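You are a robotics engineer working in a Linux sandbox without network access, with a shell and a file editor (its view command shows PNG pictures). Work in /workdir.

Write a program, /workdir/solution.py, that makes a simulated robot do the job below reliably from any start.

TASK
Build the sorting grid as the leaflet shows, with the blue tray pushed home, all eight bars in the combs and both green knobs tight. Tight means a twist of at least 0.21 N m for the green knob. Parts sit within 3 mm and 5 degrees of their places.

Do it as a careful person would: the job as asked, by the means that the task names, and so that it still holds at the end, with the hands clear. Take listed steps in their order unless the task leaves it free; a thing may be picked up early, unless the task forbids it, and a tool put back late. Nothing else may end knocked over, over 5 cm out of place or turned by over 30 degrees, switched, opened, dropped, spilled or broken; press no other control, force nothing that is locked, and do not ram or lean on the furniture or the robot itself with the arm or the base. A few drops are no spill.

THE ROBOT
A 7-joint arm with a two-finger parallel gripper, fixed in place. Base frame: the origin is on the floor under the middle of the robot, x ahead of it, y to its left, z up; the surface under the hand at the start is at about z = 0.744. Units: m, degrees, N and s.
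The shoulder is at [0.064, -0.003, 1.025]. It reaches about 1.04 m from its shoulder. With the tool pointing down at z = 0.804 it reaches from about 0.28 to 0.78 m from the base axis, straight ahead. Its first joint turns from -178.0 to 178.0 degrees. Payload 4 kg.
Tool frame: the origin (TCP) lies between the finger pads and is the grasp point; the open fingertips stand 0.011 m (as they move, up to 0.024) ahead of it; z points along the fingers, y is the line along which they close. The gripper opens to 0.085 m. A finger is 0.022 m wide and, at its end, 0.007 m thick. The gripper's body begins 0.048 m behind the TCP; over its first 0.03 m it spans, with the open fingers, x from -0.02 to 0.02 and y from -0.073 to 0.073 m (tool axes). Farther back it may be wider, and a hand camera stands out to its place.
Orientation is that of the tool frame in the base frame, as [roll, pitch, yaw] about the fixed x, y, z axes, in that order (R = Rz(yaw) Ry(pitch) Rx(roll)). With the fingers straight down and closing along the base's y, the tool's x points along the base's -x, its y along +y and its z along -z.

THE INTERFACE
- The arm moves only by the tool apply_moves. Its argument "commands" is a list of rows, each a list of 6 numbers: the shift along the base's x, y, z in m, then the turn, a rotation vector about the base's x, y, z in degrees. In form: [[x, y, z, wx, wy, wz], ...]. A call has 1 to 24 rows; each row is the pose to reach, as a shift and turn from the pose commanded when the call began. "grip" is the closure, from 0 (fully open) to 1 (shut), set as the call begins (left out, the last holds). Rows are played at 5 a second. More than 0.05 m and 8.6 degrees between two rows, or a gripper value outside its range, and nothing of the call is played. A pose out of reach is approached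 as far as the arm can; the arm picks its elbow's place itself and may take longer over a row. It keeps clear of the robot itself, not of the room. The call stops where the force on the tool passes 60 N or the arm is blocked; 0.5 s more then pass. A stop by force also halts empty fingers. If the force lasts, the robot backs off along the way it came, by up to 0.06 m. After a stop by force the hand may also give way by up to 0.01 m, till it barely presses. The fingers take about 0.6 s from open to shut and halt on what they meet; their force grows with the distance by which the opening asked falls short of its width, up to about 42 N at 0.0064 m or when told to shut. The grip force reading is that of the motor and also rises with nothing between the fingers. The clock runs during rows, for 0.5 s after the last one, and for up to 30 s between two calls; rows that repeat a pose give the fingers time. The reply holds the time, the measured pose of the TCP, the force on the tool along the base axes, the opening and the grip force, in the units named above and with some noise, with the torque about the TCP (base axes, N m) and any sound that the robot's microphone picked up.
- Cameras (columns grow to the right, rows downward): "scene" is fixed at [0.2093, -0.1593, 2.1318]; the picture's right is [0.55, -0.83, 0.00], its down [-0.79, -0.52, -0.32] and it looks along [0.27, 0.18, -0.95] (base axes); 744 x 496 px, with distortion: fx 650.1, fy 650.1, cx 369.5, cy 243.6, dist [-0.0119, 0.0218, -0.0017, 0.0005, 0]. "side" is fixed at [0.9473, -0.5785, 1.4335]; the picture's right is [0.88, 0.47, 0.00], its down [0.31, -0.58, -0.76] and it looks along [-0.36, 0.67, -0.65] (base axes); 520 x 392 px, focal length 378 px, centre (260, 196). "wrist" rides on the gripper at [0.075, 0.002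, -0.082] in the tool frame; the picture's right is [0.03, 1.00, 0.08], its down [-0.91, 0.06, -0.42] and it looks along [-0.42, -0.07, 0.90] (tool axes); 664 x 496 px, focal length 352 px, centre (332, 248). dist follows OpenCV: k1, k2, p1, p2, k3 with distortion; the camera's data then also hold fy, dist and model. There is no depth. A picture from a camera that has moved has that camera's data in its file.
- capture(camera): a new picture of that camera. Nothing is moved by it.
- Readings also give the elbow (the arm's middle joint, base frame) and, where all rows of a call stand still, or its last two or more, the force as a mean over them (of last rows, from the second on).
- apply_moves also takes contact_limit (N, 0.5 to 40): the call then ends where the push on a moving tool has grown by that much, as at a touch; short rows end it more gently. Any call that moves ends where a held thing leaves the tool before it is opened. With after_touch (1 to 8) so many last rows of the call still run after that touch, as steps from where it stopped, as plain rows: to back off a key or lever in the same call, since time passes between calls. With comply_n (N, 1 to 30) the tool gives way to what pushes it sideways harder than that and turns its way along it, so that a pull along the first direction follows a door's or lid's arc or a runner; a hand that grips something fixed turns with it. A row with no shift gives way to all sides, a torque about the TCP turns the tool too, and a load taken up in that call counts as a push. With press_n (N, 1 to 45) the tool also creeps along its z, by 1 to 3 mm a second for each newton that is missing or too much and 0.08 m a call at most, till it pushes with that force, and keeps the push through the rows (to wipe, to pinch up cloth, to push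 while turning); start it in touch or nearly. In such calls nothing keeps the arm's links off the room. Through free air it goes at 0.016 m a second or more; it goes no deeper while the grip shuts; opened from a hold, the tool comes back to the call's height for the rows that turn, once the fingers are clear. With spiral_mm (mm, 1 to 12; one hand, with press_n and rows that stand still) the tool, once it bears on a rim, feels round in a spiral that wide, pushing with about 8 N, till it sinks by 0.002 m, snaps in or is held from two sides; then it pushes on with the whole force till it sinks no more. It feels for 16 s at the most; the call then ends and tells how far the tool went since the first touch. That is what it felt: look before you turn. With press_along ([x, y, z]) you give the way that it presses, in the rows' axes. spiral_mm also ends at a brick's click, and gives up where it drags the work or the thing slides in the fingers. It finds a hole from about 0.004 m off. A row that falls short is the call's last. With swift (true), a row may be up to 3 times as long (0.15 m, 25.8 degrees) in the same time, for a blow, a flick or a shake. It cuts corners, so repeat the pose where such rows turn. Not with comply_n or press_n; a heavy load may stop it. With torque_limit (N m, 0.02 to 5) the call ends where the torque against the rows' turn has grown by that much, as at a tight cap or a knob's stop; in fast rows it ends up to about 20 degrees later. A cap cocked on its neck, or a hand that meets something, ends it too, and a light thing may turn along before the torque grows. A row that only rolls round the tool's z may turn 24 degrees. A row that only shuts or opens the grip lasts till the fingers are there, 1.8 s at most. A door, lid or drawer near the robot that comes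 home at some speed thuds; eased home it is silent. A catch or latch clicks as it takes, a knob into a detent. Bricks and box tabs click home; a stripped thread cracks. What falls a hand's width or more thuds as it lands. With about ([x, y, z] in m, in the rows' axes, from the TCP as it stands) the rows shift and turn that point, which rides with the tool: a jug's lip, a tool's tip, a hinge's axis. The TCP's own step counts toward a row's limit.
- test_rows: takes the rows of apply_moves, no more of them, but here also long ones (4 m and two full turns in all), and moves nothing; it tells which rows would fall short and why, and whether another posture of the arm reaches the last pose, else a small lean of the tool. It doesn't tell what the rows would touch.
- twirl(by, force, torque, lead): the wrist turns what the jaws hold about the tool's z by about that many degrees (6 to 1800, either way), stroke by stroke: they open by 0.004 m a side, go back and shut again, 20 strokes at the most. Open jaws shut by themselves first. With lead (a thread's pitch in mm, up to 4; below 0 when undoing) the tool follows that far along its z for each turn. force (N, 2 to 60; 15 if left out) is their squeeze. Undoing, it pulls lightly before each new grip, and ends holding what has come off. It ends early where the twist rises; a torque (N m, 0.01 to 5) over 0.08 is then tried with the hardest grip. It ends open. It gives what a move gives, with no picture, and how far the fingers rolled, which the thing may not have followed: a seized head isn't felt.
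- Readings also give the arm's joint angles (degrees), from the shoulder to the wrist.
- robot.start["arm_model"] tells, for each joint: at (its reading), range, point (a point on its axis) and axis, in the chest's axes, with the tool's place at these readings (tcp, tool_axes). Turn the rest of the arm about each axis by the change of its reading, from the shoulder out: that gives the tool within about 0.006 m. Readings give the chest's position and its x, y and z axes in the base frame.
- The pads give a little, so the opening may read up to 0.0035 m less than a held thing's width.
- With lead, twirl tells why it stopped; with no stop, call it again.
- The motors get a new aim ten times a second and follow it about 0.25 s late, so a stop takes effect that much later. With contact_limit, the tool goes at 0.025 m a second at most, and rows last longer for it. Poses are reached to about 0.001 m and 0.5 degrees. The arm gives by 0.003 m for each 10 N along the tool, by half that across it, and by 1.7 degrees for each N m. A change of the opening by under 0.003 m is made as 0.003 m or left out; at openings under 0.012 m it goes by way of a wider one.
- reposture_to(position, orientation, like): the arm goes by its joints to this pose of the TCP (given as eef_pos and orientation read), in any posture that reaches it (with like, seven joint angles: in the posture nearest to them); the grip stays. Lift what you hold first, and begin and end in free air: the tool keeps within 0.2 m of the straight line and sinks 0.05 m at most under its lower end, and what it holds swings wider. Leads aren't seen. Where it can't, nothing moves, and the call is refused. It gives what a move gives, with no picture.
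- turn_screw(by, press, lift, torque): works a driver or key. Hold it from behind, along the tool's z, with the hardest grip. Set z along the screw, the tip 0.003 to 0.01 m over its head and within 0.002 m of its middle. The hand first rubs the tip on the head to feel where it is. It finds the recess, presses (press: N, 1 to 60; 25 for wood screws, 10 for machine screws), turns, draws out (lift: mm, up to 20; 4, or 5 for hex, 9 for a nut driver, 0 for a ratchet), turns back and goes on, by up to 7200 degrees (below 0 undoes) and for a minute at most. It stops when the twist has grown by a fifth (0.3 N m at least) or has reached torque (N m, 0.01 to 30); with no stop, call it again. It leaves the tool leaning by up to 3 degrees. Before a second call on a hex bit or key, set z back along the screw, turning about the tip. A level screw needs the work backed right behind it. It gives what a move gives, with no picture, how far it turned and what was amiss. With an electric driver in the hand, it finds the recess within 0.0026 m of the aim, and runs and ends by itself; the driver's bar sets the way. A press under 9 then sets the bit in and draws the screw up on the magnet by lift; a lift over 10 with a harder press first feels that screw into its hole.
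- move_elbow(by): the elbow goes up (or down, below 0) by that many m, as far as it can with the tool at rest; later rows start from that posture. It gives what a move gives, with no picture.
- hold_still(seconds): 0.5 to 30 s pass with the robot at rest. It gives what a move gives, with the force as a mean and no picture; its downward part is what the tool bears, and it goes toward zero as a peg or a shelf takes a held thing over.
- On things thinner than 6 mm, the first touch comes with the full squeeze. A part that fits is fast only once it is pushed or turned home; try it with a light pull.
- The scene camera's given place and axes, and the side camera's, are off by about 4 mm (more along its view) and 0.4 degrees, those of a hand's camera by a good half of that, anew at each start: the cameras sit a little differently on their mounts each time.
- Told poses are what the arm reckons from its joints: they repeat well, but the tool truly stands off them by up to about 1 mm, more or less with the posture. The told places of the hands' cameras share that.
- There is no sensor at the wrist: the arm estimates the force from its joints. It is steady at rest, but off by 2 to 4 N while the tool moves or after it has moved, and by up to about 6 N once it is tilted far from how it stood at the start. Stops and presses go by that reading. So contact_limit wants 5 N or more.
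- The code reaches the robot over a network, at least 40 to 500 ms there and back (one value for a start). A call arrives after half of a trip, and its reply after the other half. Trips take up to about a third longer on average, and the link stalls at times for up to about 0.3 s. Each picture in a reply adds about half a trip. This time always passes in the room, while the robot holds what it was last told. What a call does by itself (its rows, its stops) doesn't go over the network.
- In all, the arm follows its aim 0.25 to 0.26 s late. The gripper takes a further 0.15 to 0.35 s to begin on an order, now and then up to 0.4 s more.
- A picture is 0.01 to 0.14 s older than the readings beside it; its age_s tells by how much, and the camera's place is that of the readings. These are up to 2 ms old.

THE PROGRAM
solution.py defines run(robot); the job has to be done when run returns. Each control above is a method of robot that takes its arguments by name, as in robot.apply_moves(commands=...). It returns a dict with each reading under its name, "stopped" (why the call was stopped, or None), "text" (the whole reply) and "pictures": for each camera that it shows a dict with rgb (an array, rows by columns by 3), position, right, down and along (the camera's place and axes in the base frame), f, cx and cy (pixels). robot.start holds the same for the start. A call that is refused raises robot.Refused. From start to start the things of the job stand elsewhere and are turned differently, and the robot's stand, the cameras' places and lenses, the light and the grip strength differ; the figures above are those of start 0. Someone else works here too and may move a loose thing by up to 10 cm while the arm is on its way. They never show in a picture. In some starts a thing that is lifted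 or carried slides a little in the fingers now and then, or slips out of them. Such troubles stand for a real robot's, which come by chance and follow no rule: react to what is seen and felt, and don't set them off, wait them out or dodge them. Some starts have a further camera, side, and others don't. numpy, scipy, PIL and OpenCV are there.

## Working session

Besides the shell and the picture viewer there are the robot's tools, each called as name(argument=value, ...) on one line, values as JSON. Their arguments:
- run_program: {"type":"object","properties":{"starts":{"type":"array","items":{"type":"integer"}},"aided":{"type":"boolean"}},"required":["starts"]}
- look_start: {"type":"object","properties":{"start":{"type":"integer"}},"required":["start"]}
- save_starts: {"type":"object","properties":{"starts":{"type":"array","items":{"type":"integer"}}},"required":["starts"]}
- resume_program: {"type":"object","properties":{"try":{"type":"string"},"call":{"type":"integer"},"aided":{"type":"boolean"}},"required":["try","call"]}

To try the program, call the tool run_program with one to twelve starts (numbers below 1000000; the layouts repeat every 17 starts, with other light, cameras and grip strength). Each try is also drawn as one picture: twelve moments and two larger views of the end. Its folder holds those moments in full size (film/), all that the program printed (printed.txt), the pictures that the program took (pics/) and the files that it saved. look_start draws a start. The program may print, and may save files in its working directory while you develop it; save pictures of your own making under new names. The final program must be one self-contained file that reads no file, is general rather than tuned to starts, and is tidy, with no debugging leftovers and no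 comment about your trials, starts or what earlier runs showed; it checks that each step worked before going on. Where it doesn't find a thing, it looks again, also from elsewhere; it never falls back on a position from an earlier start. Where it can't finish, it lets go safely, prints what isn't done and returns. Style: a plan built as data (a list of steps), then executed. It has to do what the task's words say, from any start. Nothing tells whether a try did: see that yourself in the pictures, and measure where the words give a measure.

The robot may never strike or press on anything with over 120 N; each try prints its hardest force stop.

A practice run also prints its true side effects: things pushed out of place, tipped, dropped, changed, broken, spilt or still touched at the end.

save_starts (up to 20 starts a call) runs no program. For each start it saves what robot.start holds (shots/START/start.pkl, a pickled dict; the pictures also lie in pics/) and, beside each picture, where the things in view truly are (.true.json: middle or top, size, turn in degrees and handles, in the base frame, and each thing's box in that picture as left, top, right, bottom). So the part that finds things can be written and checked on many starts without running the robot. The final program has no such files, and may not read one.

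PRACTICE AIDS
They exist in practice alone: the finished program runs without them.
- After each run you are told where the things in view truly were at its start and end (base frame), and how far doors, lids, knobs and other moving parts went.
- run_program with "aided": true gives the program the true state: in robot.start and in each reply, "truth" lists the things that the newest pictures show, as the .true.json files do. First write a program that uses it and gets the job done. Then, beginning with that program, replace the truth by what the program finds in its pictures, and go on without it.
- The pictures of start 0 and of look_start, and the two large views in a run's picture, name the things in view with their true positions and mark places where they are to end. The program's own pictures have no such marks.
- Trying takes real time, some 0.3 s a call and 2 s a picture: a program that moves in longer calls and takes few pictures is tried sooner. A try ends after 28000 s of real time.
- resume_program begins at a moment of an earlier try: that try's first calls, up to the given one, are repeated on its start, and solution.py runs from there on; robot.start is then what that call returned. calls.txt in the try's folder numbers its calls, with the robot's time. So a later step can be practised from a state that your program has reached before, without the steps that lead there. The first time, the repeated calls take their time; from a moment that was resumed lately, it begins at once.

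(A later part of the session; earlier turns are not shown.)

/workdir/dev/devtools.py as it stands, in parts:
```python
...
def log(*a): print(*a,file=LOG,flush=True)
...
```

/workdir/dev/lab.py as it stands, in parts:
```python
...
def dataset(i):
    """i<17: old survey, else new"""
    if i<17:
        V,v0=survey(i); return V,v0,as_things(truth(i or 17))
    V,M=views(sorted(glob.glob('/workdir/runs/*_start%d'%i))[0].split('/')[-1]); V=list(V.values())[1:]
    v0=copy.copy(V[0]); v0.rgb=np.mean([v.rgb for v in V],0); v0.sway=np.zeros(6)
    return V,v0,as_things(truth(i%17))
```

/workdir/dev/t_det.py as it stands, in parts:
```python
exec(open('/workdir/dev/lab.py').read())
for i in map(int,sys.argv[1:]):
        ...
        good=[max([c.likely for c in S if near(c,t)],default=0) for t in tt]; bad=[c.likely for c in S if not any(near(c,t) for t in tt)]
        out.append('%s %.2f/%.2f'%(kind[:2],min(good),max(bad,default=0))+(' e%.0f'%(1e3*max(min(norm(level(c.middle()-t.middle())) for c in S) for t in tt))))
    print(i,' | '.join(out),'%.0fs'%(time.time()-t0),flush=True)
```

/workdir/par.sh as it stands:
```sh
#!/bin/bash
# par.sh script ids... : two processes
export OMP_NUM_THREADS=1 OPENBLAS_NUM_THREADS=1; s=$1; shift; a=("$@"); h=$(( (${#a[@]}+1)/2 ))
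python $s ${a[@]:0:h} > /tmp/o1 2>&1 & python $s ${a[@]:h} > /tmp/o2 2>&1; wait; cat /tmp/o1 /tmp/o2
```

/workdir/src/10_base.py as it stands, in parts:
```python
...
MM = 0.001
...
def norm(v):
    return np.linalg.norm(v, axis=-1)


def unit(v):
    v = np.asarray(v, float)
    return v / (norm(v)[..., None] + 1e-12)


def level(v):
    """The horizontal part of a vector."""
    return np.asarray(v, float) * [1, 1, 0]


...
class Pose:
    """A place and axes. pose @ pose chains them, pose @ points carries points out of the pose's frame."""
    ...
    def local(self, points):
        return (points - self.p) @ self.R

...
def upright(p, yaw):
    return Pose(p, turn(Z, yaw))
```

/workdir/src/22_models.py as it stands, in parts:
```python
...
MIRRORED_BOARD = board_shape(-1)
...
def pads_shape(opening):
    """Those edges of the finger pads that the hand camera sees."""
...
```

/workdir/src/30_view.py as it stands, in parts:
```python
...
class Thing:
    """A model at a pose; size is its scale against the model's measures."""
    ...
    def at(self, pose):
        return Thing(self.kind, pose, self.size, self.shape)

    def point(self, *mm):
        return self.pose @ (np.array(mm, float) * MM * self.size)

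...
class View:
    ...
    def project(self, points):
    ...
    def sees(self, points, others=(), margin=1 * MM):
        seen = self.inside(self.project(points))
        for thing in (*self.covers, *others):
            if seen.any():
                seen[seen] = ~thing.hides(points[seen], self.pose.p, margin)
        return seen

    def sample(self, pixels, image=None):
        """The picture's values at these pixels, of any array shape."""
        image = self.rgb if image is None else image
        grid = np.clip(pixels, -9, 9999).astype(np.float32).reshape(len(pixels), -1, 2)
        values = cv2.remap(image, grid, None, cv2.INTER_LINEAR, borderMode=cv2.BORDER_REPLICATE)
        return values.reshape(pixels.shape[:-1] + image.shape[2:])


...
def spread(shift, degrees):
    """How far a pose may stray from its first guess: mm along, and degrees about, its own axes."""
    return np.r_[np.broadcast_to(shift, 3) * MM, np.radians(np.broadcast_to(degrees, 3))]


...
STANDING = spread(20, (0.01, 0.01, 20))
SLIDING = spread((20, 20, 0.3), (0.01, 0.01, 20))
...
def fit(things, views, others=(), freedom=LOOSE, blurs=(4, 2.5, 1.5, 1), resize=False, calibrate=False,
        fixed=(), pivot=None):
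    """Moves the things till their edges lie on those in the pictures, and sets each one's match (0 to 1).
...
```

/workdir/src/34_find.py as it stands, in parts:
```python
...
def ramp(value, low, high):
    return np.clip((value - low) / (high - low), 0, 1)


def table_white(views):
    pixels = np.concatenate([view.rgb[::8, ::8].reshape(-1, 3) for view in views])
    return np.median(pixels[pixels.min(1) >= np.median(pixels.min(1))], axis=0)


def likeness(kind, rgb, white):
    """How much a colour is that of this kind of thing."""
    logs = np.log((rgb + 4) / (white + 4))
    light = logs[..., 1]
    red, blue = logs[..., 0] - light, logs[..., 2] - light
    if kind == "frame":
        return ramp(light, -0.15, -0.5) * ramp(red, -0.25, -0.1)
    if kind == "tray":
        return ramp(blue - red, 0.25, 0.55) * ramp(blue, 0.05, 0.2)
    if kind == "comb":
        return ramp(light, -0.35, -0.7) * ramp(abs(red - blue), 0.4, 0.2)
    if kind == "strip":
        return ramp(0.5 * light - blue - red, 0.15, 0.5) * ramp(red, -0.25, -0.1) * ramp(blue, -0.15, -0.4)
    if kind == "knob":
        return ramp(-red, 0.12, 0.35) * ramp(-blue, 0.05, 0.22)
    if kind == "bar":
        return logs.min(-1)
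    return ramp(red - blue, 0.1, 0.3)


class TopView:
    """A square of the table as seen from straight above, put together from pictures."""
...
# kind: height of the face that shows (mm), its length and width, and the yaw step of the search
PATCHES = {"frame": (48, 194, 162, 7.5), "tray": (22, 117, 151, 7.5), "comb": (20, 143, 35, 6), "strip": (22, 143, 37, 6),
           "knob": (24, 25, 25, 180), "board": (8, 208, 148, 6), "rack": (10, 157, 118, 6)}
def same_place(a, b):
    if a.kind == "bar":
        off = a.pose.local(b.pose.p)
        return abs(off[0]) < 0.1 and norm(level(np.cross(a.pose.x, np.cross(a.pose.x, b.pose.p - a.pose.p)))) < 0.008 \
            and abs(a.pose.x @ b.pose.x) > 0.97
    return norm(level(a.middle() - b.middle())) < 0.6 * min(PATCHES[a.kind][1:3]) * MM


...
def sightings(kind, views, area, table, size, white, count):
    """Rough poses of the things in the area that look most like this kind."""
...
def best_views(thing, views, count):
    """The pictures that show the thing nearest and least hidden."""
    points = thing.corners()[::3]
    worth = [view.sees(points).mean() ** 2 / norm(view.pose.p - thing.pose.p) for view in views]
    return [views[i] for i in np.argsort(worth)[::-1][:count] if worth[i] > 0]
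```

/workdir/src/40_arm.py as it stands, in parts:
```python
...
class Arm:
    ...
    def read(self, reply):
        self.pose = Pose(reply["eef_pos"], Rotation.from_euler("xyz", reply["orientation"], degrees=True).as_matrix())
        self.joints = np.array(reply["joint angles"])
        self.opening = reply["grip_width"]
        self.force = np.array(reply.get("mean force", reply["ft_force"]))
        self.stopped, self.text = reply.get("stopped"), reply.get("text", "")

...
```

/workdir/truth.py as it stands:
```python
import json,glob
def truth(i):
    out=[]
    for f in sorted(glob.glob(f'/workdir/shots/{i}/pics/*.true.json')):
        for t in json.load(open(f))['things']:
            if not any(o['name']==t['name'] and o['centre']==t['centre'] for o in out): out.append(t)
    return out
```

View /workdir/v/a.png

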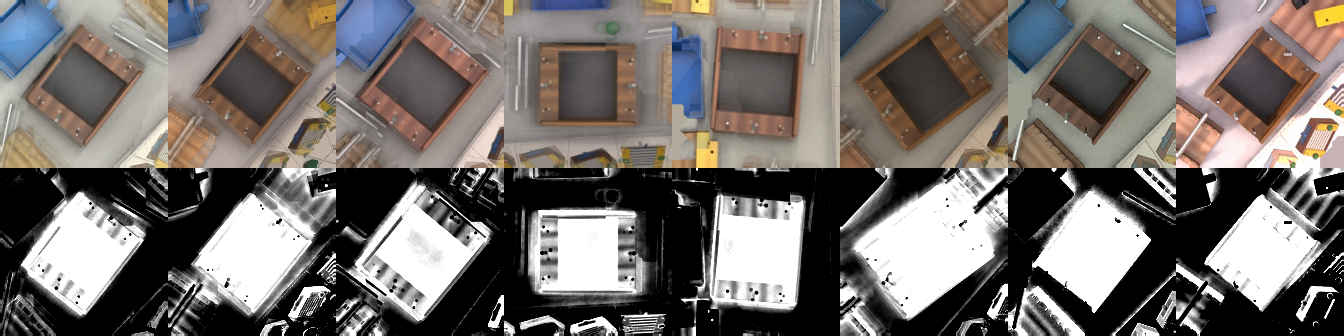

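```bash
cd /workdir && python - <<'EOF'
s=open('/workdir/src/34_find.py').read()
s=s.replace("        return ramp(light, -0.15, -0.5) * ramp(red, -0.25, -0.1)\n","        return ramp(light, -0.05, -0.35) * ramp(abs(red - blue), 0.3, 0.15) - 2 * ramp(red, 0.05, 0.18)\n")
s=s.replace('"frame": (48, 194, 162, 7.5)','"frame": (35, 121, 141, 5)')
s=s.replace("""    return norm(level(a.middle() - b.middle())) < 0.6 * min(PATCHES[a.kind][1:3]) * MM""","""    off = level(b.middle() - a.middle()) @ a.pose.R
    return (np.abs(off[:2]) < 0.7 * MM * np.array(PATCHES[a.kind][1:3])).all()""")
s+='''

def freedom_of(thing):
    """How far a fit may move a thing that lies on the bench."""
    return {"bar": spread((15, 8, 8), (0.01, 7, 5)), "knob": spread(10, 0.01), "frame": STANDING,
            "rack": SLIDING, "board": SLIDING}.get(thing.kind, spread(15, 8))


def sharpen(rough, views, others):
    """Tries the ways in which a roughly known thing may lie, and returns the one that fits best."""
    yaws = {"frame": (0, 90, 180, 270), "bar": (0,), "knob": (0,), "rack": (0,)}.get(rough.kind, (0, 180))
    lifts = {"comb": (0, 8), "strip": (5, 16), "knob": (0, 8)}.get(rough.kind, (0,))
    shapes = (rough.shape, MIRRORED_BOARD) if rough.kind == "board" else (rough.shape,)
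    middle = level(rough.pose.local(rough.middle())) * (rough.kind in ("comb", "strip"))
    views, tried = best_views(rough, views, 5), []
    for yaw, lift, shape in itertools.product(yaws, lifts, shapes):
        thing = Thing(rough.kind, rough.pose @ upright(middle + lift * MM * Z, yaw) @ Pose(-middle), rough.size, shape)
        fit([thing], views, others, freedom_of(thing), (3, 2, 1) if rough.kind in ("bar", "knob") else (6, 3, 1.5, 1))
        tried.append(thing)
    best = max(tried, key=lambda thing: thing.match)
    best.likely = rough.likely
    best.tried = [t.match for t in tried]
    return best
'''
open('/workdir/src/34_find.py','w').write(s)
EOF
cat > dev/t_det2.py <<'EOF'
exec(open('/workdir/dev/lab.py').read())
def barfeat(t,V,O,w):
    V=best_views(t,V,5); tr=fit([t.at(t.pose)],V,O,spread(.01,.01),(1,))
    if not tr: return [0]*6
    E=np.concatenate([x.edges for x in tr]); b=np.concatenate([x.best for x in tr]); side=E[:,6]>0
    ends=[b[~side&(E[:,0]*s>0)].sum()/((~side&(E[:,0]*s>0)).sum()+2) for s in(-1,1)]
    st=[];gr=[]
    for v in V:
        P=np.array([t.point(x,0,0) for x in np.linspace(-66,66,23)]); P=P[v.sees(P,O,0)]
        if not len(P): continue
        n=unit(np.cross(t.pose.x,P-v.pose.p)); c=v.sample(v.project(P[:,None]+n[:,None]*(np.linspace(-.85,.85,9)*6e-3*t.size)[:,None])); L=np.log((c+4)/(w+4))
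        g=L.mean(2); st+=list(g[:,2:7].max(1)-(g[:,0]+g[:,8])/2); gr+=list(np.ptp(L[:,1:8].mean(1),axis=1))
    return [b[side].mean(),min(ends),max(ends),np.percentile(st,25) if st else 0,np.percentile(gr,75) if gr else 1,t.likely]
for i in map(int,sys.argv[1:]):
    V,v0,T=dataset(i); s=T[0].size; zt=T[0].pose.p[2]; U=[t.at(t.pose) for t in T]
    big=[t for t in U if t.kind in('frame','tray','comb','strip')]
    fit(big,V,big,calibrate=True,resize=True,fixed=[(Thing('pads',v0.tool,shape=pads_shape(v0.opening)),v0)],blurs=(8,5,3,2,1))
    w=table_white(V); area=TopView(T[0].pose.p-.06*unit(level(T[0].pose.p)),.6); out=[]; t0=time.time(); O=[]; rows=[]
    for kind in ('frame','tray','strip','comb','knob','rack','board','bar'):
        S=[sharpen(c,V,O) for c in sightings(kind,V,area,zt,s,w,24 if kind=='bar' else 2 if kind in('frame','tray') else 4)]; tt=[t for t in T if t.kind==kind]
        def near(c,t): return norm((c.middle()-t.middle()))<.008 and (kind=='knob' or (c.pose.x@t.pose.x if kind!='bar' else abs(c.pose.x@t.pose.x))>.96)
        O+=sorted(S,key=lambda c:-c.match)[:len(tt) or 2] if kind!='bar' else []
        if kind in('rack','board'): out.append('%s %s'%(kind[:2],' '.join('%.2f'%c.match for c in S[:4]))); continue
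        good=[max([c.match for c in S if near(c,t)],default=0) for t in tt]; bad=[c.match for c in S if not any(near(c,t) for t in tt)]
        out.append('%s %.2f/%.2f'%(kind[:2],min(good),max(bad,default=0))+(' e%.0f'%(1e3*max(min(norm((c.middle()-t.middle())) for c in S) for t in tt))))
        if kind=='bar': rows=[[i,any(near(c,t) for t in tt),any(same_place(c,t) for t in tt),*barfeat(c,V,O,w),*(c.pose.p-zt*Z),c.pose.x[2],*min((c.pose.local(t.pose.p) for t in tt),key=norm)] for c in S]
    np.save(f'/tmp/bars{i}.npy',rows)
    print(i,' | '.join(out).replace('0.','.'),'%.0fs'%(time.time()-t0),flush=True)
EOF
./par.sh dev/t_det2.py 34 35 36 38 39 40 41 8 9 10 11 12 13 14 15 16
```

```text
/workdir/dev/t_det2.py:13: RuntimeWarning: Mean of empty slice.
  return [b[side].mean(),min(ends),max(ends),np.percentile(st,25) if st else 0,np.percentile(gr,75) if gr else 1,t.likely]
numpy/_core/_methods.py:144: RuntimeWarning: invalid value encountered in scalar divide
  ret = ret.dtype.type(ret / rcount)
34 fr .85/.24 e0 | tr .78/.17 e1 | st .90/.30 e1 | co .85/.25 e1 | kn .69/.51 e2 | ra .65 .61 .55 .13 | bo .42 .55 .38 .15 | ba .00/.61 e12 8s
35 fr .85/.19 e1 | tr .80/.23 e1 | st .88/.22 e1 | co .88/.16 e1 | kn .77/.28 e2 | ra .63 .65 .55 .15 | bo .40 .22 .47 .34 | ba .53/.76 e4 11s
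36 fr .83/.20 e1 | tr .74/.20 e1 | st .92/.26 e1 | co .87/.23 e1 | kn .60/.00 e1 | ra .57 .54 .42 .35 | bo .27 .48 .18 .17 | ba .57/.72 e6 9s
38 fr .78/.20 e1 | tr .65/.29 e0 | st .86/.26 e1 | co .86/.16 e1 | kn .64/.00 e2 | ra .61 .57 .26 .26 | bo .20 .22 .17 .28 | ba .54/.60 e5 10s
39 fr .83/.14 e1 | tr .73/.20 e0 | st .87/.27 e1 | co .88/.11 e1 | kn .55/.00 e3 | ra .50 .53 .20 .19 | bo .29 .46 .44 .19 | ba .00/.75 e10 9s
40 fr .85/.24 e1 | tr .74/.24 e1 | st .92/.37 e0 | co .89/.35 e1 | kn .74/.00 e3 | ra .69 .63 .46 .34 | bo .61 .50 .28 .16 | ba .00/.60 e12 10s
41 fr .82/.20 e1 | tr .72/.29 e1 | st .89/.30 e1 | co .88/.22 e1 | kn .73/.26 e2 | ra .65 .55 .49 .57 | bo .52 .36 .19 .19 | ba .52/.61 e4 9s
8 fr .79/.17 e0 | tr .67/.18 e1 | st .90/.40 e1 | co .00/.14 e285 | kn .58/.35 e2 | ra .60 .31 .45 .28 | bo .52 .25 .18 .47 | ba .50/.64 e5 7s
/workdir/dev/t_det2.py:13: RuntimeWarning: Mean of empty slice.
  return [b[side].mean(),min(ends),max(ends),np.percentile(st,25) if st else 0,np.percentile(gr,75) if gr else 1,t.likely]
numpy/_core/_methods.py:144: RuntimeWarning: invalid value encountered in scalar divide
  ret = ret.dtype.type(ret / rcount)
9 fr .81/.17 e1 | tr .66/.18 e1 | st .87/.32 e2 | co .83/.28 e2 | kn .69/.00 e3 | ra .56 .52 .55 .29 | bo .55 .52 .15 .32 | ba .54/.59 e6 8s
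10 fr .83/.15 e0 | tr .70/.24 e1 | st .90/.28 e1 | co .00/.18 e258 | kn .70/.31 e1 | ra .59 .43 .50 .31 | bo .53 .45 .24 .09 | ba .45/.60 e6 8s
11 fr .82/.21 e1 | tr .66/.18 e1 | st .88/.50 e1 | co .84/.16 e1 | kn .56/.00 e2 | ra .63 .51 .56 .27 | bo .61 .60 .27 .16 | ba .38/.53 e6 8s
12 fr .86/.18 e0 | tr .81/.24 e0 | st .91/.22 e0 | co .89/.15 e1 | kn .69/.40 e2 | ra .63 .50 .56 .08 | bo .62 .53 .12 .28 | ba .00/.57 e11 8s
13 fr .83/.16 e1 | tr .75/.15 e1 | st .87/.22 e2 | co .00/.19 e318 | kn .44/.00 e3 | ra .55 .56 .30 .36 | bo .46 .18 .49 .22 | ba .00/.53 e13 8s
14 fr .81/.15 e1 | tr .72/.23 e1 | st .89/.27 e1 | co .00/.18 e270 | kn .70/.00 e2 | ra .53 .45 .55 .09 | bo .53 .28 .46 .15 | ba .29/.53 e7 8s
15 fr .81/.16 e1 | tr .68/.28 e1 | st .92/.44 e1 | co .88/.12 e1 | kn .58/.00 e3 | ra .52 .49 .55 .20 | bo .56 .56 .17 .10 | ba .50/.73 e6 9s
16 fr .80/.15 e1 | tr .70/.20 e1 | st .86/.25 e1 | co .00/.21 e298 | kn .57/.21 e3 | ra .42 .50 .56 .63 | bo .61 .68 .19 .30 | ba .50/.59 e6 8s
```

```bash
cd /workdir && ls . src dev runs && wc -l src/*.py dev/*.py
```

```text
.:
__pycache__
dev
lg.sh
mk.sh
par.sh
pics
runs
shots
show.py
solution.py
src
start0
truth.py
v

dev:
devtools.py
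ex1.py
ex2.py
ex3.py
ex_common.py
exlib.py
g1.py
g2.py
geo0.py
lab.py
ortho.py
t_det.py
t_det2.py

runs:
002_start10
003_start0
004_start0
005_start1
005_start17
005_start2
005_start3
005_start4
005_start5
005_start6
005_start7
005_start8
006_start10
006_start11
006_start12
006_start13
006_start14
006_start15
006_start16
006_start9
007_start3
008_start3
009_start3
010_start3
011_start3
012_start34
012_start35
012_start36
012_start37
012_start38
012_start39
012_start40
012_start41
012_start42

src:
10_base.py
20_shapes.py
22_models.py
30_view.py
34_find.py
40_arm.py
  110 src/10_base.py
   48 src/20_shapes.py
  120 src/22_models.py
  256 src/30_view.py
  180 src/34_find.py
  115 src/40_arm.py
   45 dev/devtools.py
   62 dev/ex1.py
   47 dev/ex2.py
   10 dev/ex3.py
   91 dev/ex_common.py
   39 dev/exlib.py
   16 dev/g1.py
   15 dev/g2.py
  156 dev/geo0.py
   47 dev/lab.py
   20 dev/ortho.py
   13 dev/t_det.py
   28 dev/t_det2.py
 1418 total
```

```bash
cd /workdir && cat src/10_base.py src/20_shapes.py src/22_models.py
```

```text
"""Builds the sorting grid: frame, tray, two combs, eight bars, two clamp strips, two knobs.

The parts are found by colour and outline and then measured by fitting models of their edges to
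several pictures. Each part is measured again in the hand, and once more after it is put in place.
"""
import itertools

import cv2
import numpy as np
from scipy import ndimage
from scipy.spatial.transform import Rotation

MM = 0.001
X, Y, Z = np.eye(3)
TABLE_ABOUT = 0.74          # first guess only: the pictures tell the table's height
FULL_OPENING = 0.085


class Trouble(Exception):
    """A step did not work out."""


# ---------------------------------------------------------------------------- geometry

def norm(v):
    return np.linalg.norm(v, axis=-1)


def unit(v):
    v = np.asarray(v, float)
    return v / (norm(v)[..., None] + 1e-12)


def level(v):
    """The horizontal part of a vector."""
    return np.asarray(v, float) * [1, 1, 0]


def heading(degrees):
    return np.array([np.cos(np.radians(degrees)), np.sin(np.radians(degrees)), 0.0])


def bearing(v):
    return np.degrees(np.arctan2(v[1], v[0]))


def wrap(degrees):
    return (degrees + 180) % 360 - 180


def angle_between(a, b):
    return np.degrees(np.arccos(np.clip(unit(a) @ unit(b), -1, 1)))


def rotation(vector):
    return cv2.Rodrigues(np.asarray(vector, float))[0]


def turn(axis, degrees):
    return rotation(unit(axis) * np.radians(degrees))


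def rotation_vector(matrix):
    return Rotation.from_matrix(matrix).as_rotvec()


def axes(x, z):
    """Right-handed axes with this z, and x as near to the given one as can be."""
    z = unit(z)
    x = unit(x - z * (x @ z))
    return np.column_stack([x, np.cross(z, x), z])


class Pose:
    """A place and axes. pose @ pose chains them, pose @ points carries points out of the pose's frame."""

    def __init__(self, p=(0, 0, 0), R=np.eye(3)):
        self.p, self.R = np.array(p, float), np.array(R, float)
        self.x, self.y, self.z = self.R.T

    def __matmul__(self, other):
        if isinstance(other, Pose):
            return Pose(self.R @ other.p + self.p, self.R @ other.R)
        return np.asarray(other, float) @ self.R.T + self.p

    def __add__(self, shift):
        return Pose(self.p + shift, self.R)

    def inverse(self):
        return Pose(-self.R.T @ self.p, self.R.T)

    def local(self, points):
        return (points - self.p) @ self.R

    def nudged(self, twist):
        """Shifted and turned in its own axes."""
        return self @ Pose(twist[:3], rotation(twist[3:]))

    def twist_to(self, other):
        return np.r_[self.local(other.p), rotation_vector(self.R.T @ other.R)]

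    def gap(self, other):
        """Distance and angle (degrees) to another pose."""
        twist = self.twist_to(other)
        return norm(twist[:3]), np.degrees(norm(twist[3:]))


def upright(p, yaw):
    return Pose(p, turn(Z, yaw))


# ---------------------------------------------------------------------------- models of the things

class Shape:
    """Solid boxes and samples along the visible edges. Built in mm, kept in m.

    An edge sample is: point, half of its stretch (a vector), and a radius. With a radius, the edge
    is the outline of a cylinder about the point, which depends on where the camera is.
    """

    def __init__(self, boxes=(), edges=(), bulk=(), step=9.0):
        boxes = np.array(boxes, float).reshape(-1, 3, 2)
        boxes.sort(axis=2)
        samples = [creases(box, boxes, step) for box in boxes] + list(edges)
        self.edges = np.vstack(samples or [np.zeros((0, 7))]) * MM
        self.boxes = np.sort(np.vstack([boxes, np.reshape(bulk, (-1, 3, 2))]), axis=2) * MM


def line(a, b, count, radius=0.0):
    a, b = np.array(a, float), np.array(b, float)
    points = a + np.outer((np.arange(count) + 0.5) / count, b - a)
    return np.column_stack([points, np.tile((b - a) * 0.4 / count, (count, 1)), np.full(count, radius)])


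def ring(centre, radius, count=12):
    way = np.array([heading(a) for a in np.arange(count) * 360 / count])
    return np.column_stack([centre + radius * way, np.cross(Z, way) * radius * 1.5 / count, np.zeros(count)])


def rod(a, b, radius, count):
    return np.vstack([line(a, b, count, radius), line(a, b, count, -radius)])


def creases(box, boxes, step):
    """Samples on those edges of a box that are still edges of all the boxes together."""
    found = []
    for along in range(3):
        u, v = (along + 1) % 3, (along + 2) % 3
        around = np.array([np.eye(3)[u] * i + np.eye(3)[v] * j for i in (-0.1, 0.1) for j in (-0.1, 0.1)])
        for i, j in itertools.product((0, 1), repeat=2):
            ends = np.zeros((2, 3))
            ends[:, along], ends[:, u], ends[:, v] = box[along], box[u, i], box[v, j]
            samples = line(*ends, max(1, round(np.ptp(box[along]) / step)))
            probes = samples[:, None, None, :3] + around[:, None]
            filled = ((probes > boxes[..., 0]) & (probes < boxes[..., 1])).all(3).any(2).sum(1)
            found.append(samples[filled % 2 == 1])
    return np.vstack(found)



PINS, PIN_ROW, PITCH = 50.05, 86.05, 17.0                   # mm, like all measures of the models
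FLOOR_TOP, BLOCK_TOP, RAIL_TOP, STUD_TOP = 7.8, 47.3, 65.2, 82.6
FRAME_WIDE, FRAME_DEEP, BLOCK_INSIDE, WALL_INSIDE = 96.75, 80.85, 60.45, 73.5
TRAY_WIDE, TRAY_DEEP, TRAY_TOP, HANDLE_END = 58.3, 75.65, 36.3, 103.5
BAR_END, BAR_RADIUS = 73.0, 6.0


def both(low, high):
    return (low, high), (-low, -high)


def frame_shape():
    """The opening is at -y. The side blocks, each with a stud between two pins, are at +x and -x."""
    w, d = FRAME_WIDE, FRAME_DEEP
    boxes = [(-w, w, -d, d, 2.2, FLOOR_TOP), (-w, w, -d, -WALL_INSIDE, BLOCK_TOP, RAIL_TOP),
             (-w, w, WALL_INSIDE, d, FLOOR_TOP, RAIL_TOP)]
    boxes += [(*x, -d, d, FLOOR_TOP, BLOCK_TOP) for x in both(BLOCK_INSIDE, w)]
    edges, bulk = [], []
    for x in (-PIN_ROW, PIN_ROW):
        for y, radius, top in ((-PINS, 2.25, 73.0), (0, 3.1, STUD_TOP), (PINS, 2.25, 73.0)):
            edges += [rod((x, y, BLOCK_TOP), (x, y, top), radius, 4), ring((x, y, top), radius, 8)]
            bulk.append((x - 1.5, x + 1.5, y - 1.5, y + 1.5, BLOCK_TOP, top))
    return Shape(boxes, edges, bulk)


def tray_shape():
    """The handle is at -y."""
    half = np.array([TRAY_WIDE, TRAY_DEEP])
    corners = np.array([(-1, -1), (1, -1), (1, 1), (-1, 1)])
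    edges = [rod((*c * (half - 2), 4), (*c * (half - 2), TRAY_TOP - 3), 2, 3) for c in corners]
    for a, b in zip(corners, np.roll(corners, 1, 0)):
        for inset, z, radius in ((1.25, TRAY_TOP - 1.25, 1.25), (1.25, 1.2, 1.25), (2.5, 2.25, 0)):
            ends = (*(0.96 * a + 0.04 * b) * (half - inset), z), (*(0.04 * a + 0.96 * b) * (half - inset), z)
            edges.append(rod(*ends, radius, 11) if radius else line(*ends, 8))
    w, d = half - 1
    bulk = [(-w + 0.5, w - 0.5, -d + 0.5, d - 0.5, 0.5, 1)]
    bulk += [(*x, -d, d, 1, TRAY_TOP - 1.25) for x in both(w - 0.5, w)]
    bulk += [(-w, w, *y, 1, TRAY_TOP - 1.25) for y in both(d - 0.5, d)]
    return Shape([(-7.35, 7.35, -HANDLE_END, 1 - TRAY_DEEP, 8, 30.85)], edges, bulk)


def holes(top):
    return [ring((x, 0, top), radius, 16) for x, radius in ((-PINS, 3.25), (0, 4.35), (PINS, 3.25))]


def comb_shape():
    """The holes lie on the x axis and the slots open towards +y."""
    teeth = [(k * PITCH - 1.6, k * PITCH + 1.6, 11, 26.1, 4.7, 16) for k in range(-4, 5)]
    roots = [line((x, 11, 4.7), (x, 26.1, 4.7), 1) for tooth in teeth for x in tooth[:2]][1:-1]
    return Shape([(-71.4, 71.4, -10.8, 11, 0, 17.2), (-71.4, 71.4, 11, 26.1, 0, 4.7)], holes(17.2) + roots, teeth, 6)


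def knob_shape():
    edges = [ring((0, 0, 20.5), 14.6, 10), ring((0, 0, 10), 14.6, 10), rod((0, 0, 11), (0, 0, 20), 15, 1)]
    bulk = [(-x, x, -y, y, 10, 20.5) for x, y in ((13.9, 4.4), (10.3, 10.3), (4.4, 13.9))]
    return Shape((), edges, bulk + [(-7, 7, -7, 7, 0, 10)])


def bar_shape():
    """The bar lies along x. Its edges are given for a camera that looks from +z."""
    edges = [line((-70, 0, 0), (70, 0, 0), 14, BAR_RADIUS)]
    for x, angle in itertools.product((-BAR_END, BAR_END), (50, 77, 103, 130, -65, -90, -115)):
        y, z, _ = heading(angle) * (BAR_RADIUS - 0.3)
        edges.append(line((x, y + z / 6, z - y / 6), (x, y - z / 6, z + y / 6), 1))
    return Shape((), edges, [(-BAR_END, BAR_END, -y, y, -z, z) for y, z in ((5.7, 2), (4.3, 4.3), (2, 5.4))])


def board_shape(side):
    return Shape([(-104, 104, -74, 74, 0, 7.8)] + [(side * x - 4, side * x + 4, -65, -10, 7.8, 15.7) for x in (-5, 55)])


def rack_shape():
    rails = both(41, 51)
    return Shape([(-78.5, 78.5, -59, 59, 0, 6)], [line((-78, y, 6), (78, y, 6), 9) for y in np.ravel(rails)],
                 [(-78.5, 78.5, *y, 6, 16) for y in rails]
                 + [(x + d - 1.5, x + d + 1.5, *y, 16, 24) for y in rails for x in (-63, -21, 21, 63) for d in (-9, 9)])


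SHAPES = {
    "frame": frame_shape(),
    "tray": tray_shape(),
    "comb": comb_shape(),
    "strip": Shape([(-71.55, 71.55, -11, 26, 0, 9.45)], holes(9.45)),
    "bar": bar_shape(),
    "knob": knob_shape(),
    "rack": rack_shape(),
    "board": board_shape(1),
}
MIRRORED_BOARD = board_shape(-1)


def tip_ahead(opening):
    """How far the fingertips stand ahead of the TCP."""
    return np.sqrt(0.0575 ** 2 - (opening / 2 - 0.0057) ** 2) - 0.0331


def hand_shape(opening):
    tip, half = tip_ahead(opening) / MM, opening / 2 / MM
    bulk = [(-38, 38, -38, 38, -150, -62)]
    for s in (-1, 1):
        bulk += [(-11, 11, s * half, s * (half + 7), tip - 38, tip),
                 (-8, 8, s * half, s * (half + 13), tip - 45, tip - 8),
                 (-19.5, 19.5, s * half, s * (half + 15), tip - 60, tip - 38)]
        for k in np.linspace(0, 1, 5):
            y, z = (half + 25.5) * (1 - k) + (56 + half / 7) * k, (tip - 51) * (1 - k) - (64 + 0.55 * half) * k
            x = 19.5 if k else 14
            bulk.append((-x, x, s * half * (1 - k), s * (y + 7), z - 12, z + 7))
    return Shape(bulk=bulk)


def pads_shape(opening):
    """Those edges of the finger pads that the hand camera sees."""
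    tip, edges = tip_ahead(opening) / MM, []
    for s in (-1, 1):
        inner, seam, outer = s * (opening / 2 / MM + np.array([0, 1.3, 6.6]))
        edges += [line((-6, inner, tip), (6, inner, tip), 8), line((10.9, seam, tip - 37), (10.9, outer, tip - 37), 3)]
        edges += [line((x, y, tip - 7), (x, y, tip - 33), 8) for x, y in ((-10.9, inner), (10.9, seam), (10.9, outer))]
    return Shape((), edges)
```

```bash
cd /workdir && cat src/30_view.py
```

```text
# ---------------------------------------------------------------------------- pictures

class Thing:
    """A model at a pose; size is its scale against the model's measures."""

    def __init__(self, kind, pose, size=1.0, shape=None):
        self.kind, self.pose, self.size = kind, pose, size
        self.shape = shape or SHAPES[kind]
        self.match = self.likely = 0.0
        self.seat = None

    def at(self, pose):
        return Thing(self.kind, pose, self.size, self.shape)

    def point(self, *mm):
        return self.pose @ (np.array(mm, float) * MM * self.size)

    def boxes(self):
        return self.shape.boxes * self.size

    def corners(self):
        return self.pose @ np.array([c for box in self.boxes() for c in itertools.product(*box)])

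    def middle(self):
        return self.pose @ ((self.boxes()[..., 0].min(0) + self.boxes()[..., 1].max(0)) / 2)

    def radius(self):
        return norm(np.abs(self.shape.boxes).max(axis=(0, 2))) * self.size

    def hides(self, points, eye, margin):
        """Which points lie behind the thing, grown by the margin, as seen from the eye."""
        start = self.pose.local(points)
        way = self.pose.local(eye) - start
        hidden = np.zeros(len(points), bool)
        near = norm(np.cross(start, unit(way))) < self.radius() + 2 * abs(margin)
        if near.any():
            start, way = start[near, None], way[near, None] + 1e-12
            boxes = self.boxes()
            a, b = (boxes[..., 0] - margin - start) / way, (boxes[..., 1] + margin - start) / way
            enter, leave = np.minimum(a, b).max(2), np.maximum(a, b).min(2)
            hidden[near] = ((enter < leave) & (leave > 0) & (enter < 1)).any(1)
        return hidden


class Mount:
    """How far a camera truly sits from where it is said to be, as a twist in its own axes."""

    def __init__(self, shift, degrees):
        self.twist = np.zeros(6)
        self.spread = np.r_[shift, shift, 2 * shift, np.radians([degrees] * 3)]


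class View:
    """A picture with its camera. tool and hand tell where the gripper was when it was taken."""

    def __init__(self, picture, mount, tool=None, opening=None):
        self.rgb = np.asarray(picture["rgb"], np.float32)
        frame = np.column_stack([picture["right"], picture["down"], picture["along"]])
        self.told = Pose(picture["position"], Rotation.from_matrix(frame).as_matrix())
        self.focal = np.array([picture["f"], picture.get("fy") or picture["f"]])
        self.centre = np.array([picture["cx"], picture["cy"]]) - 0.5
        self.distortion = picture.get("dist")
        self.mount, self.sway = mount, np.zeros(6)
        self.tool, self.opening = tool, opening
        self.covers = [] if tool is None else [Thing("hand", tool, shape=hand_shape(opening))]
        self.update()

    def update(self):
        self.pose = self.told.nudged(self.mount.twist + self.sway)

    def project(self, points):
        local = self.pose.local(points)
        flat = local[..., :2] / np.maximum(local[..., 2:], 1e-3)
        if self.distortion is not None:
            k1, k2, p1, p2, k3 = self.distortion[:5]
            x, y = flat[..., 0], flat[..., 1]
            r2 = np.minimum(x * x + y * y, 1.5)
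            gain = 1 + r2 * (k1 + r2 * (k2 + r2 * k3))
            flat = np.stack([x * gain + 2 * p1 * x * y + p2 * (r2 + 2 * x * x),
                             y * gain + 2 * p2 * x * y + p1 * (r2 + 2 * y * y)], -1)
        return flat * self.focal + self.centre

    def inside(self, pixels, border=3):
        return ((pixels > border) & (pixels < np.array(self.rgb.shape[1::-1]) - 1 - border)).all(-1)

    def sees(self, points, others=(), margin=1 * MM):
        seen = self.inside(self.project(points))
        for thing in (*self.covers, *others):
            if seen.any():
                seen[seen] = ~thing.hides(points[seen], self.pose.p, margin)
        return seen

    def sample(self, pixels, image=None):
        """The picture's values at these pixels, of any array shape."""
        image = self.rgb if image is None else image
        grid = np.clip(pixels, -9, 9999).astype(np.float32).reshape(len(pixels), -1, 2)
        values = cv2.remap(image, grid, None, cv2.INTER_LINEAR, borderMode=cv2.BORDER_REPLICATE)
        return values.reshape(pixels.shape[:-1] + image.shape[2:])


# ---------------------------------------------------------------------------- fitting models to pictures

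class Trace:
    """The edges of one thing in one picture: for each sample, the steps in colour found across it."""

    PEAKS = 4

    def __init__(self, thing, view, others, reach):
        self.thing, self.view, self.edges = thing, view, thing.shape.edges
        body = thing
        if thing.kind == "bar":
            facing = axes(X, thing.pose.local(view.pose.p) * [0, 1, 1])
            body = thing.at(thing.pose @ Pose(R=facing))
            self.edges = np.hstack([self.edges[:, :3] @ facing.T, self.edges[:, 3:6] @ facing.T, self.edges[:, 6:]])
        points = self.points()
        if thing.kind == "pads":
            seen = view.inside(view.project(points))
        else:
            seen = view.sees(points, [other for other in others if other is not thing], 0.0)
            outside = seen & ((self.edges[:, 6] == 0) | (thing.kind != "bar"))
            if outside.any():
                seen[outside] = ~body.hides(points[outside], view.pose.p, -0.15 * MM)
        pixels = view.project(points)
        stretch = view.project(points + self.edges[:, 3:6] * thing.size @ thing.pose.R.T) - pixels
        seen &= norm(stretch) > 0.25
        self.edges, points, pixels, stretch = self.edges[seen], points[seen], pixels[seen], stretch[seen]
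        if len(self.edges):
            self.normal = unit(stretch)[:, ::-1] * [1, -1]
            self.where = points
            self.flank = norm(self.slopes()) * self.edges[:, 6] * thing.size * (thing.kind == "bar")
            self.find_steps(pixels, stretch, reach)

    def points(self):
        edges = self.edges * self.thing.size
        points = self.thing.pose @ edges[:, :3]
        if edges[:, 6].any() and self.thing.kind != "bar":
            points += edges[:, 6:] * unit(np.cross(edges[:, 3:6] @ self.thing.pose.R.T, points - self.view.pose.p))
        return points

    def find_steps(self, pixels, stretch, reach):
        """A bar's middle line counts as an edge where there is a step on each flank."""
        across = np.arange(-reach - 1.5, reach + 1.6, 0.5)

        def steepness(side):
            grid = (pixels[:, None, None] + np.linspace(-1, 1, 7)[:, None] * stretch[:, None, None]
                    + (across + side * self.flank[:, None])[..., None, None] * self.normal[:, None, None])
            profile = self.view.sample(grid).mean(2)
            slope = norm(ndimage.gaussian_filter1d(profile, 1.2, axis=1, order=1, mode="nearest")) * 2
            return np.array([slope, slope / np.sqrt(profile.mean(2) + 15)])

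        slope, contrast = np.sqrt(steepness(1) * steepness(-1)) if self.flank.any() else steepness(0)
        left, middle, right = slope[:, :-2], slope[:, 1:-1], slope[:, 2:]
        contrast = contrast[:, 1:-1] * (middle > left) * (middle >= right)
        contrast *= middle / (ndimage.maximum_filter1d(middle, 11, axis=1) + 1e-6)
        where = across[1:-1] + 0.25 * (right - left) / np.maximum(2 * middle - left - right, 1e-6)
        best = np.argsort(-contrast, axis=1)[:, :self.PEAKS]
        contrast = np.take_along_axis(contrast, best, 1)
        self.strength = contrast ** 2 / (contrast ** 2 + 0.5)
        self.steps = np.take_along_axis(where, best, 1).clip(-99, 99) + (pixels * self.normal).sum(1)[:, None]

    def misses(self, blur):
        """For each sample, how far off (pixels) the likeliest step lies and how far to trust that."""
        self.where = self.points()
        off = self.steps - (self.view.project(self.where) * self.normal).sum(1)[:, None]
        weight = self.strength * np.exp(-0.5 * (off / blur) ** 2)
        total = weight.sum(1) + 1e-9
        self.best = weight.max(1)
        return (weight * off).sum(1) / total, self.best * total / (total + 0.1)

    def slopes(self):
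        """Pixels across the edge for each m that a sample moves, in the base frame."""
        local = self.view.pose.local(self.where)
        sideways = self.normal * self.view.focal / local[:, 2:]
        return np.column_stack([sideways, -(sideways * local[:, :2]).sum(1) / local[:, 2]]) @ self.view.pose.R.T


def twist_slopes(pose, points, slopes):
    slopes = slopes @ pose.R
    return np.hstack([slopes, np.cross(pose.local(points), slopes)])


def spread(shift, degrees):
    """How far a pose may stray from its first guess: mm along, and degrees about, its own axes."""
    return np.r_[np.broadcast_to(shift, 3) * MM, np.radians(np.broadcast_to(degrees, 3))]


LOOSE = spread(20, 20)
STANDING = spread(20, (0.01, 0.01, 20))
SLIDING = spread((20, 20, 0.3), (0.01, 0.01, 20))
SWAY = spread(0.25, 0.04)


def fit(things, views, others=(), freedom=LOOSE, blurs=(4, 2.5, 1.5, 1), resize=False, calibrate=False,
        fixed=(), pivot=None):
    """Moves the things till their edges lie on those in the pictures, and sets each one's match (0 to 1).

    With calibrate, the cameras' mounts and the things' common size are found too; fixed then lists pairs
    of a thing that rides with the camera and its picture.
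    """
    guesses = {thing: pivot or thing.pose for thing in things}
    pivots = dict(guesses)
    mounts = list({view.mount: None for view in views}) if calibrate else []
    owners = [*things, *mounts, *(views if calibrate else ())]
    column = {owner: np.arange(6) + 6 * i for i, owner in enumerate(owners)}
    count = 6 * len(owners) + 1
    for blur in blurs:
        pairs = [*itertools.product(things, views), *fixed]
        traces = [Trace(thing, view, others, np.ceil(2.5 * blur + 1)) for thing, view in pairs]
        traces = [trace for trace in traces if len(trace.edges)]
        for _ in range(4):
            matrix, pull = np.zeros((count, count)), np.zeros(count)
            matrix[-1, -1] = 1e2
            for owner, at in column.items():
                if isinstance(owner, Thing):
                    strayed, allowed = guesses[owner].twist_to(pivots[owner]), freedom
                elif isinstance(owner, Mount):
                    strayed, allowed = owner.twist, owner.spread
                else:
                    strayed, allowed = owner.sway, SWAY
                matrix[at, at] += allowed ** -2
                pull[at] -= strayed * allowed ** -2
            for trace in traces:
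                thing, view = trace.thing, trace.view
                miss, weight = trace.misses(blur)
                slopes = trace.slopes()
                blocks = []
                if thing in column:
                    blocks.append((column[thing], twist_slopes(pivots[thing], trace.where, slopes)))
                if calibrate:
                    camera = -twist_slopes(view.pose, trace.where, slopes)
                    blocks += [(column[owner], camera) for owner in (view.mount, view) if owner in column]
                if resize and thing in column:
                    blocks.append(([count - 1], ((trace.where - thing.pose.p) * slopes).sum(1)[:, None]))
                at, rows = np.concatenate([b[0] for b in blocks]), np.hstack([b[1] for b in blocks])
                weighted = rows.T * weight / (0.7 * blur) ** 2
                matrix[np.ix_(at, at)] += weighted @ rows
                pull[at] += weighted @ miss
            change = np.linalg.solve(matrix, pull)
            for owner, at in column.items():
                if isinstance(owner, Thing):
                    before, pivots[owner] = pivots[owner], pivots[owner].nudged(change[at])
                    owner.pose = pivots[owner] @ before.inverse() @ owner.pose
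                    owner.size *= 1 + change[-1]
                elif isinstance(owner, Mount):
                    owner.twist += change[at]
                else:
                    owner.sway += change[at]
            if calibrate:
                for _, view in pairs:
                    view.update()
    for thing in things:
        found = [trace.best for trace in traces if trace.thing is thing]
        thing.match = float(np.concatenate(found).sum() / (sum(map(len, found)) + 5)) if found else 0.0
    return traces
```

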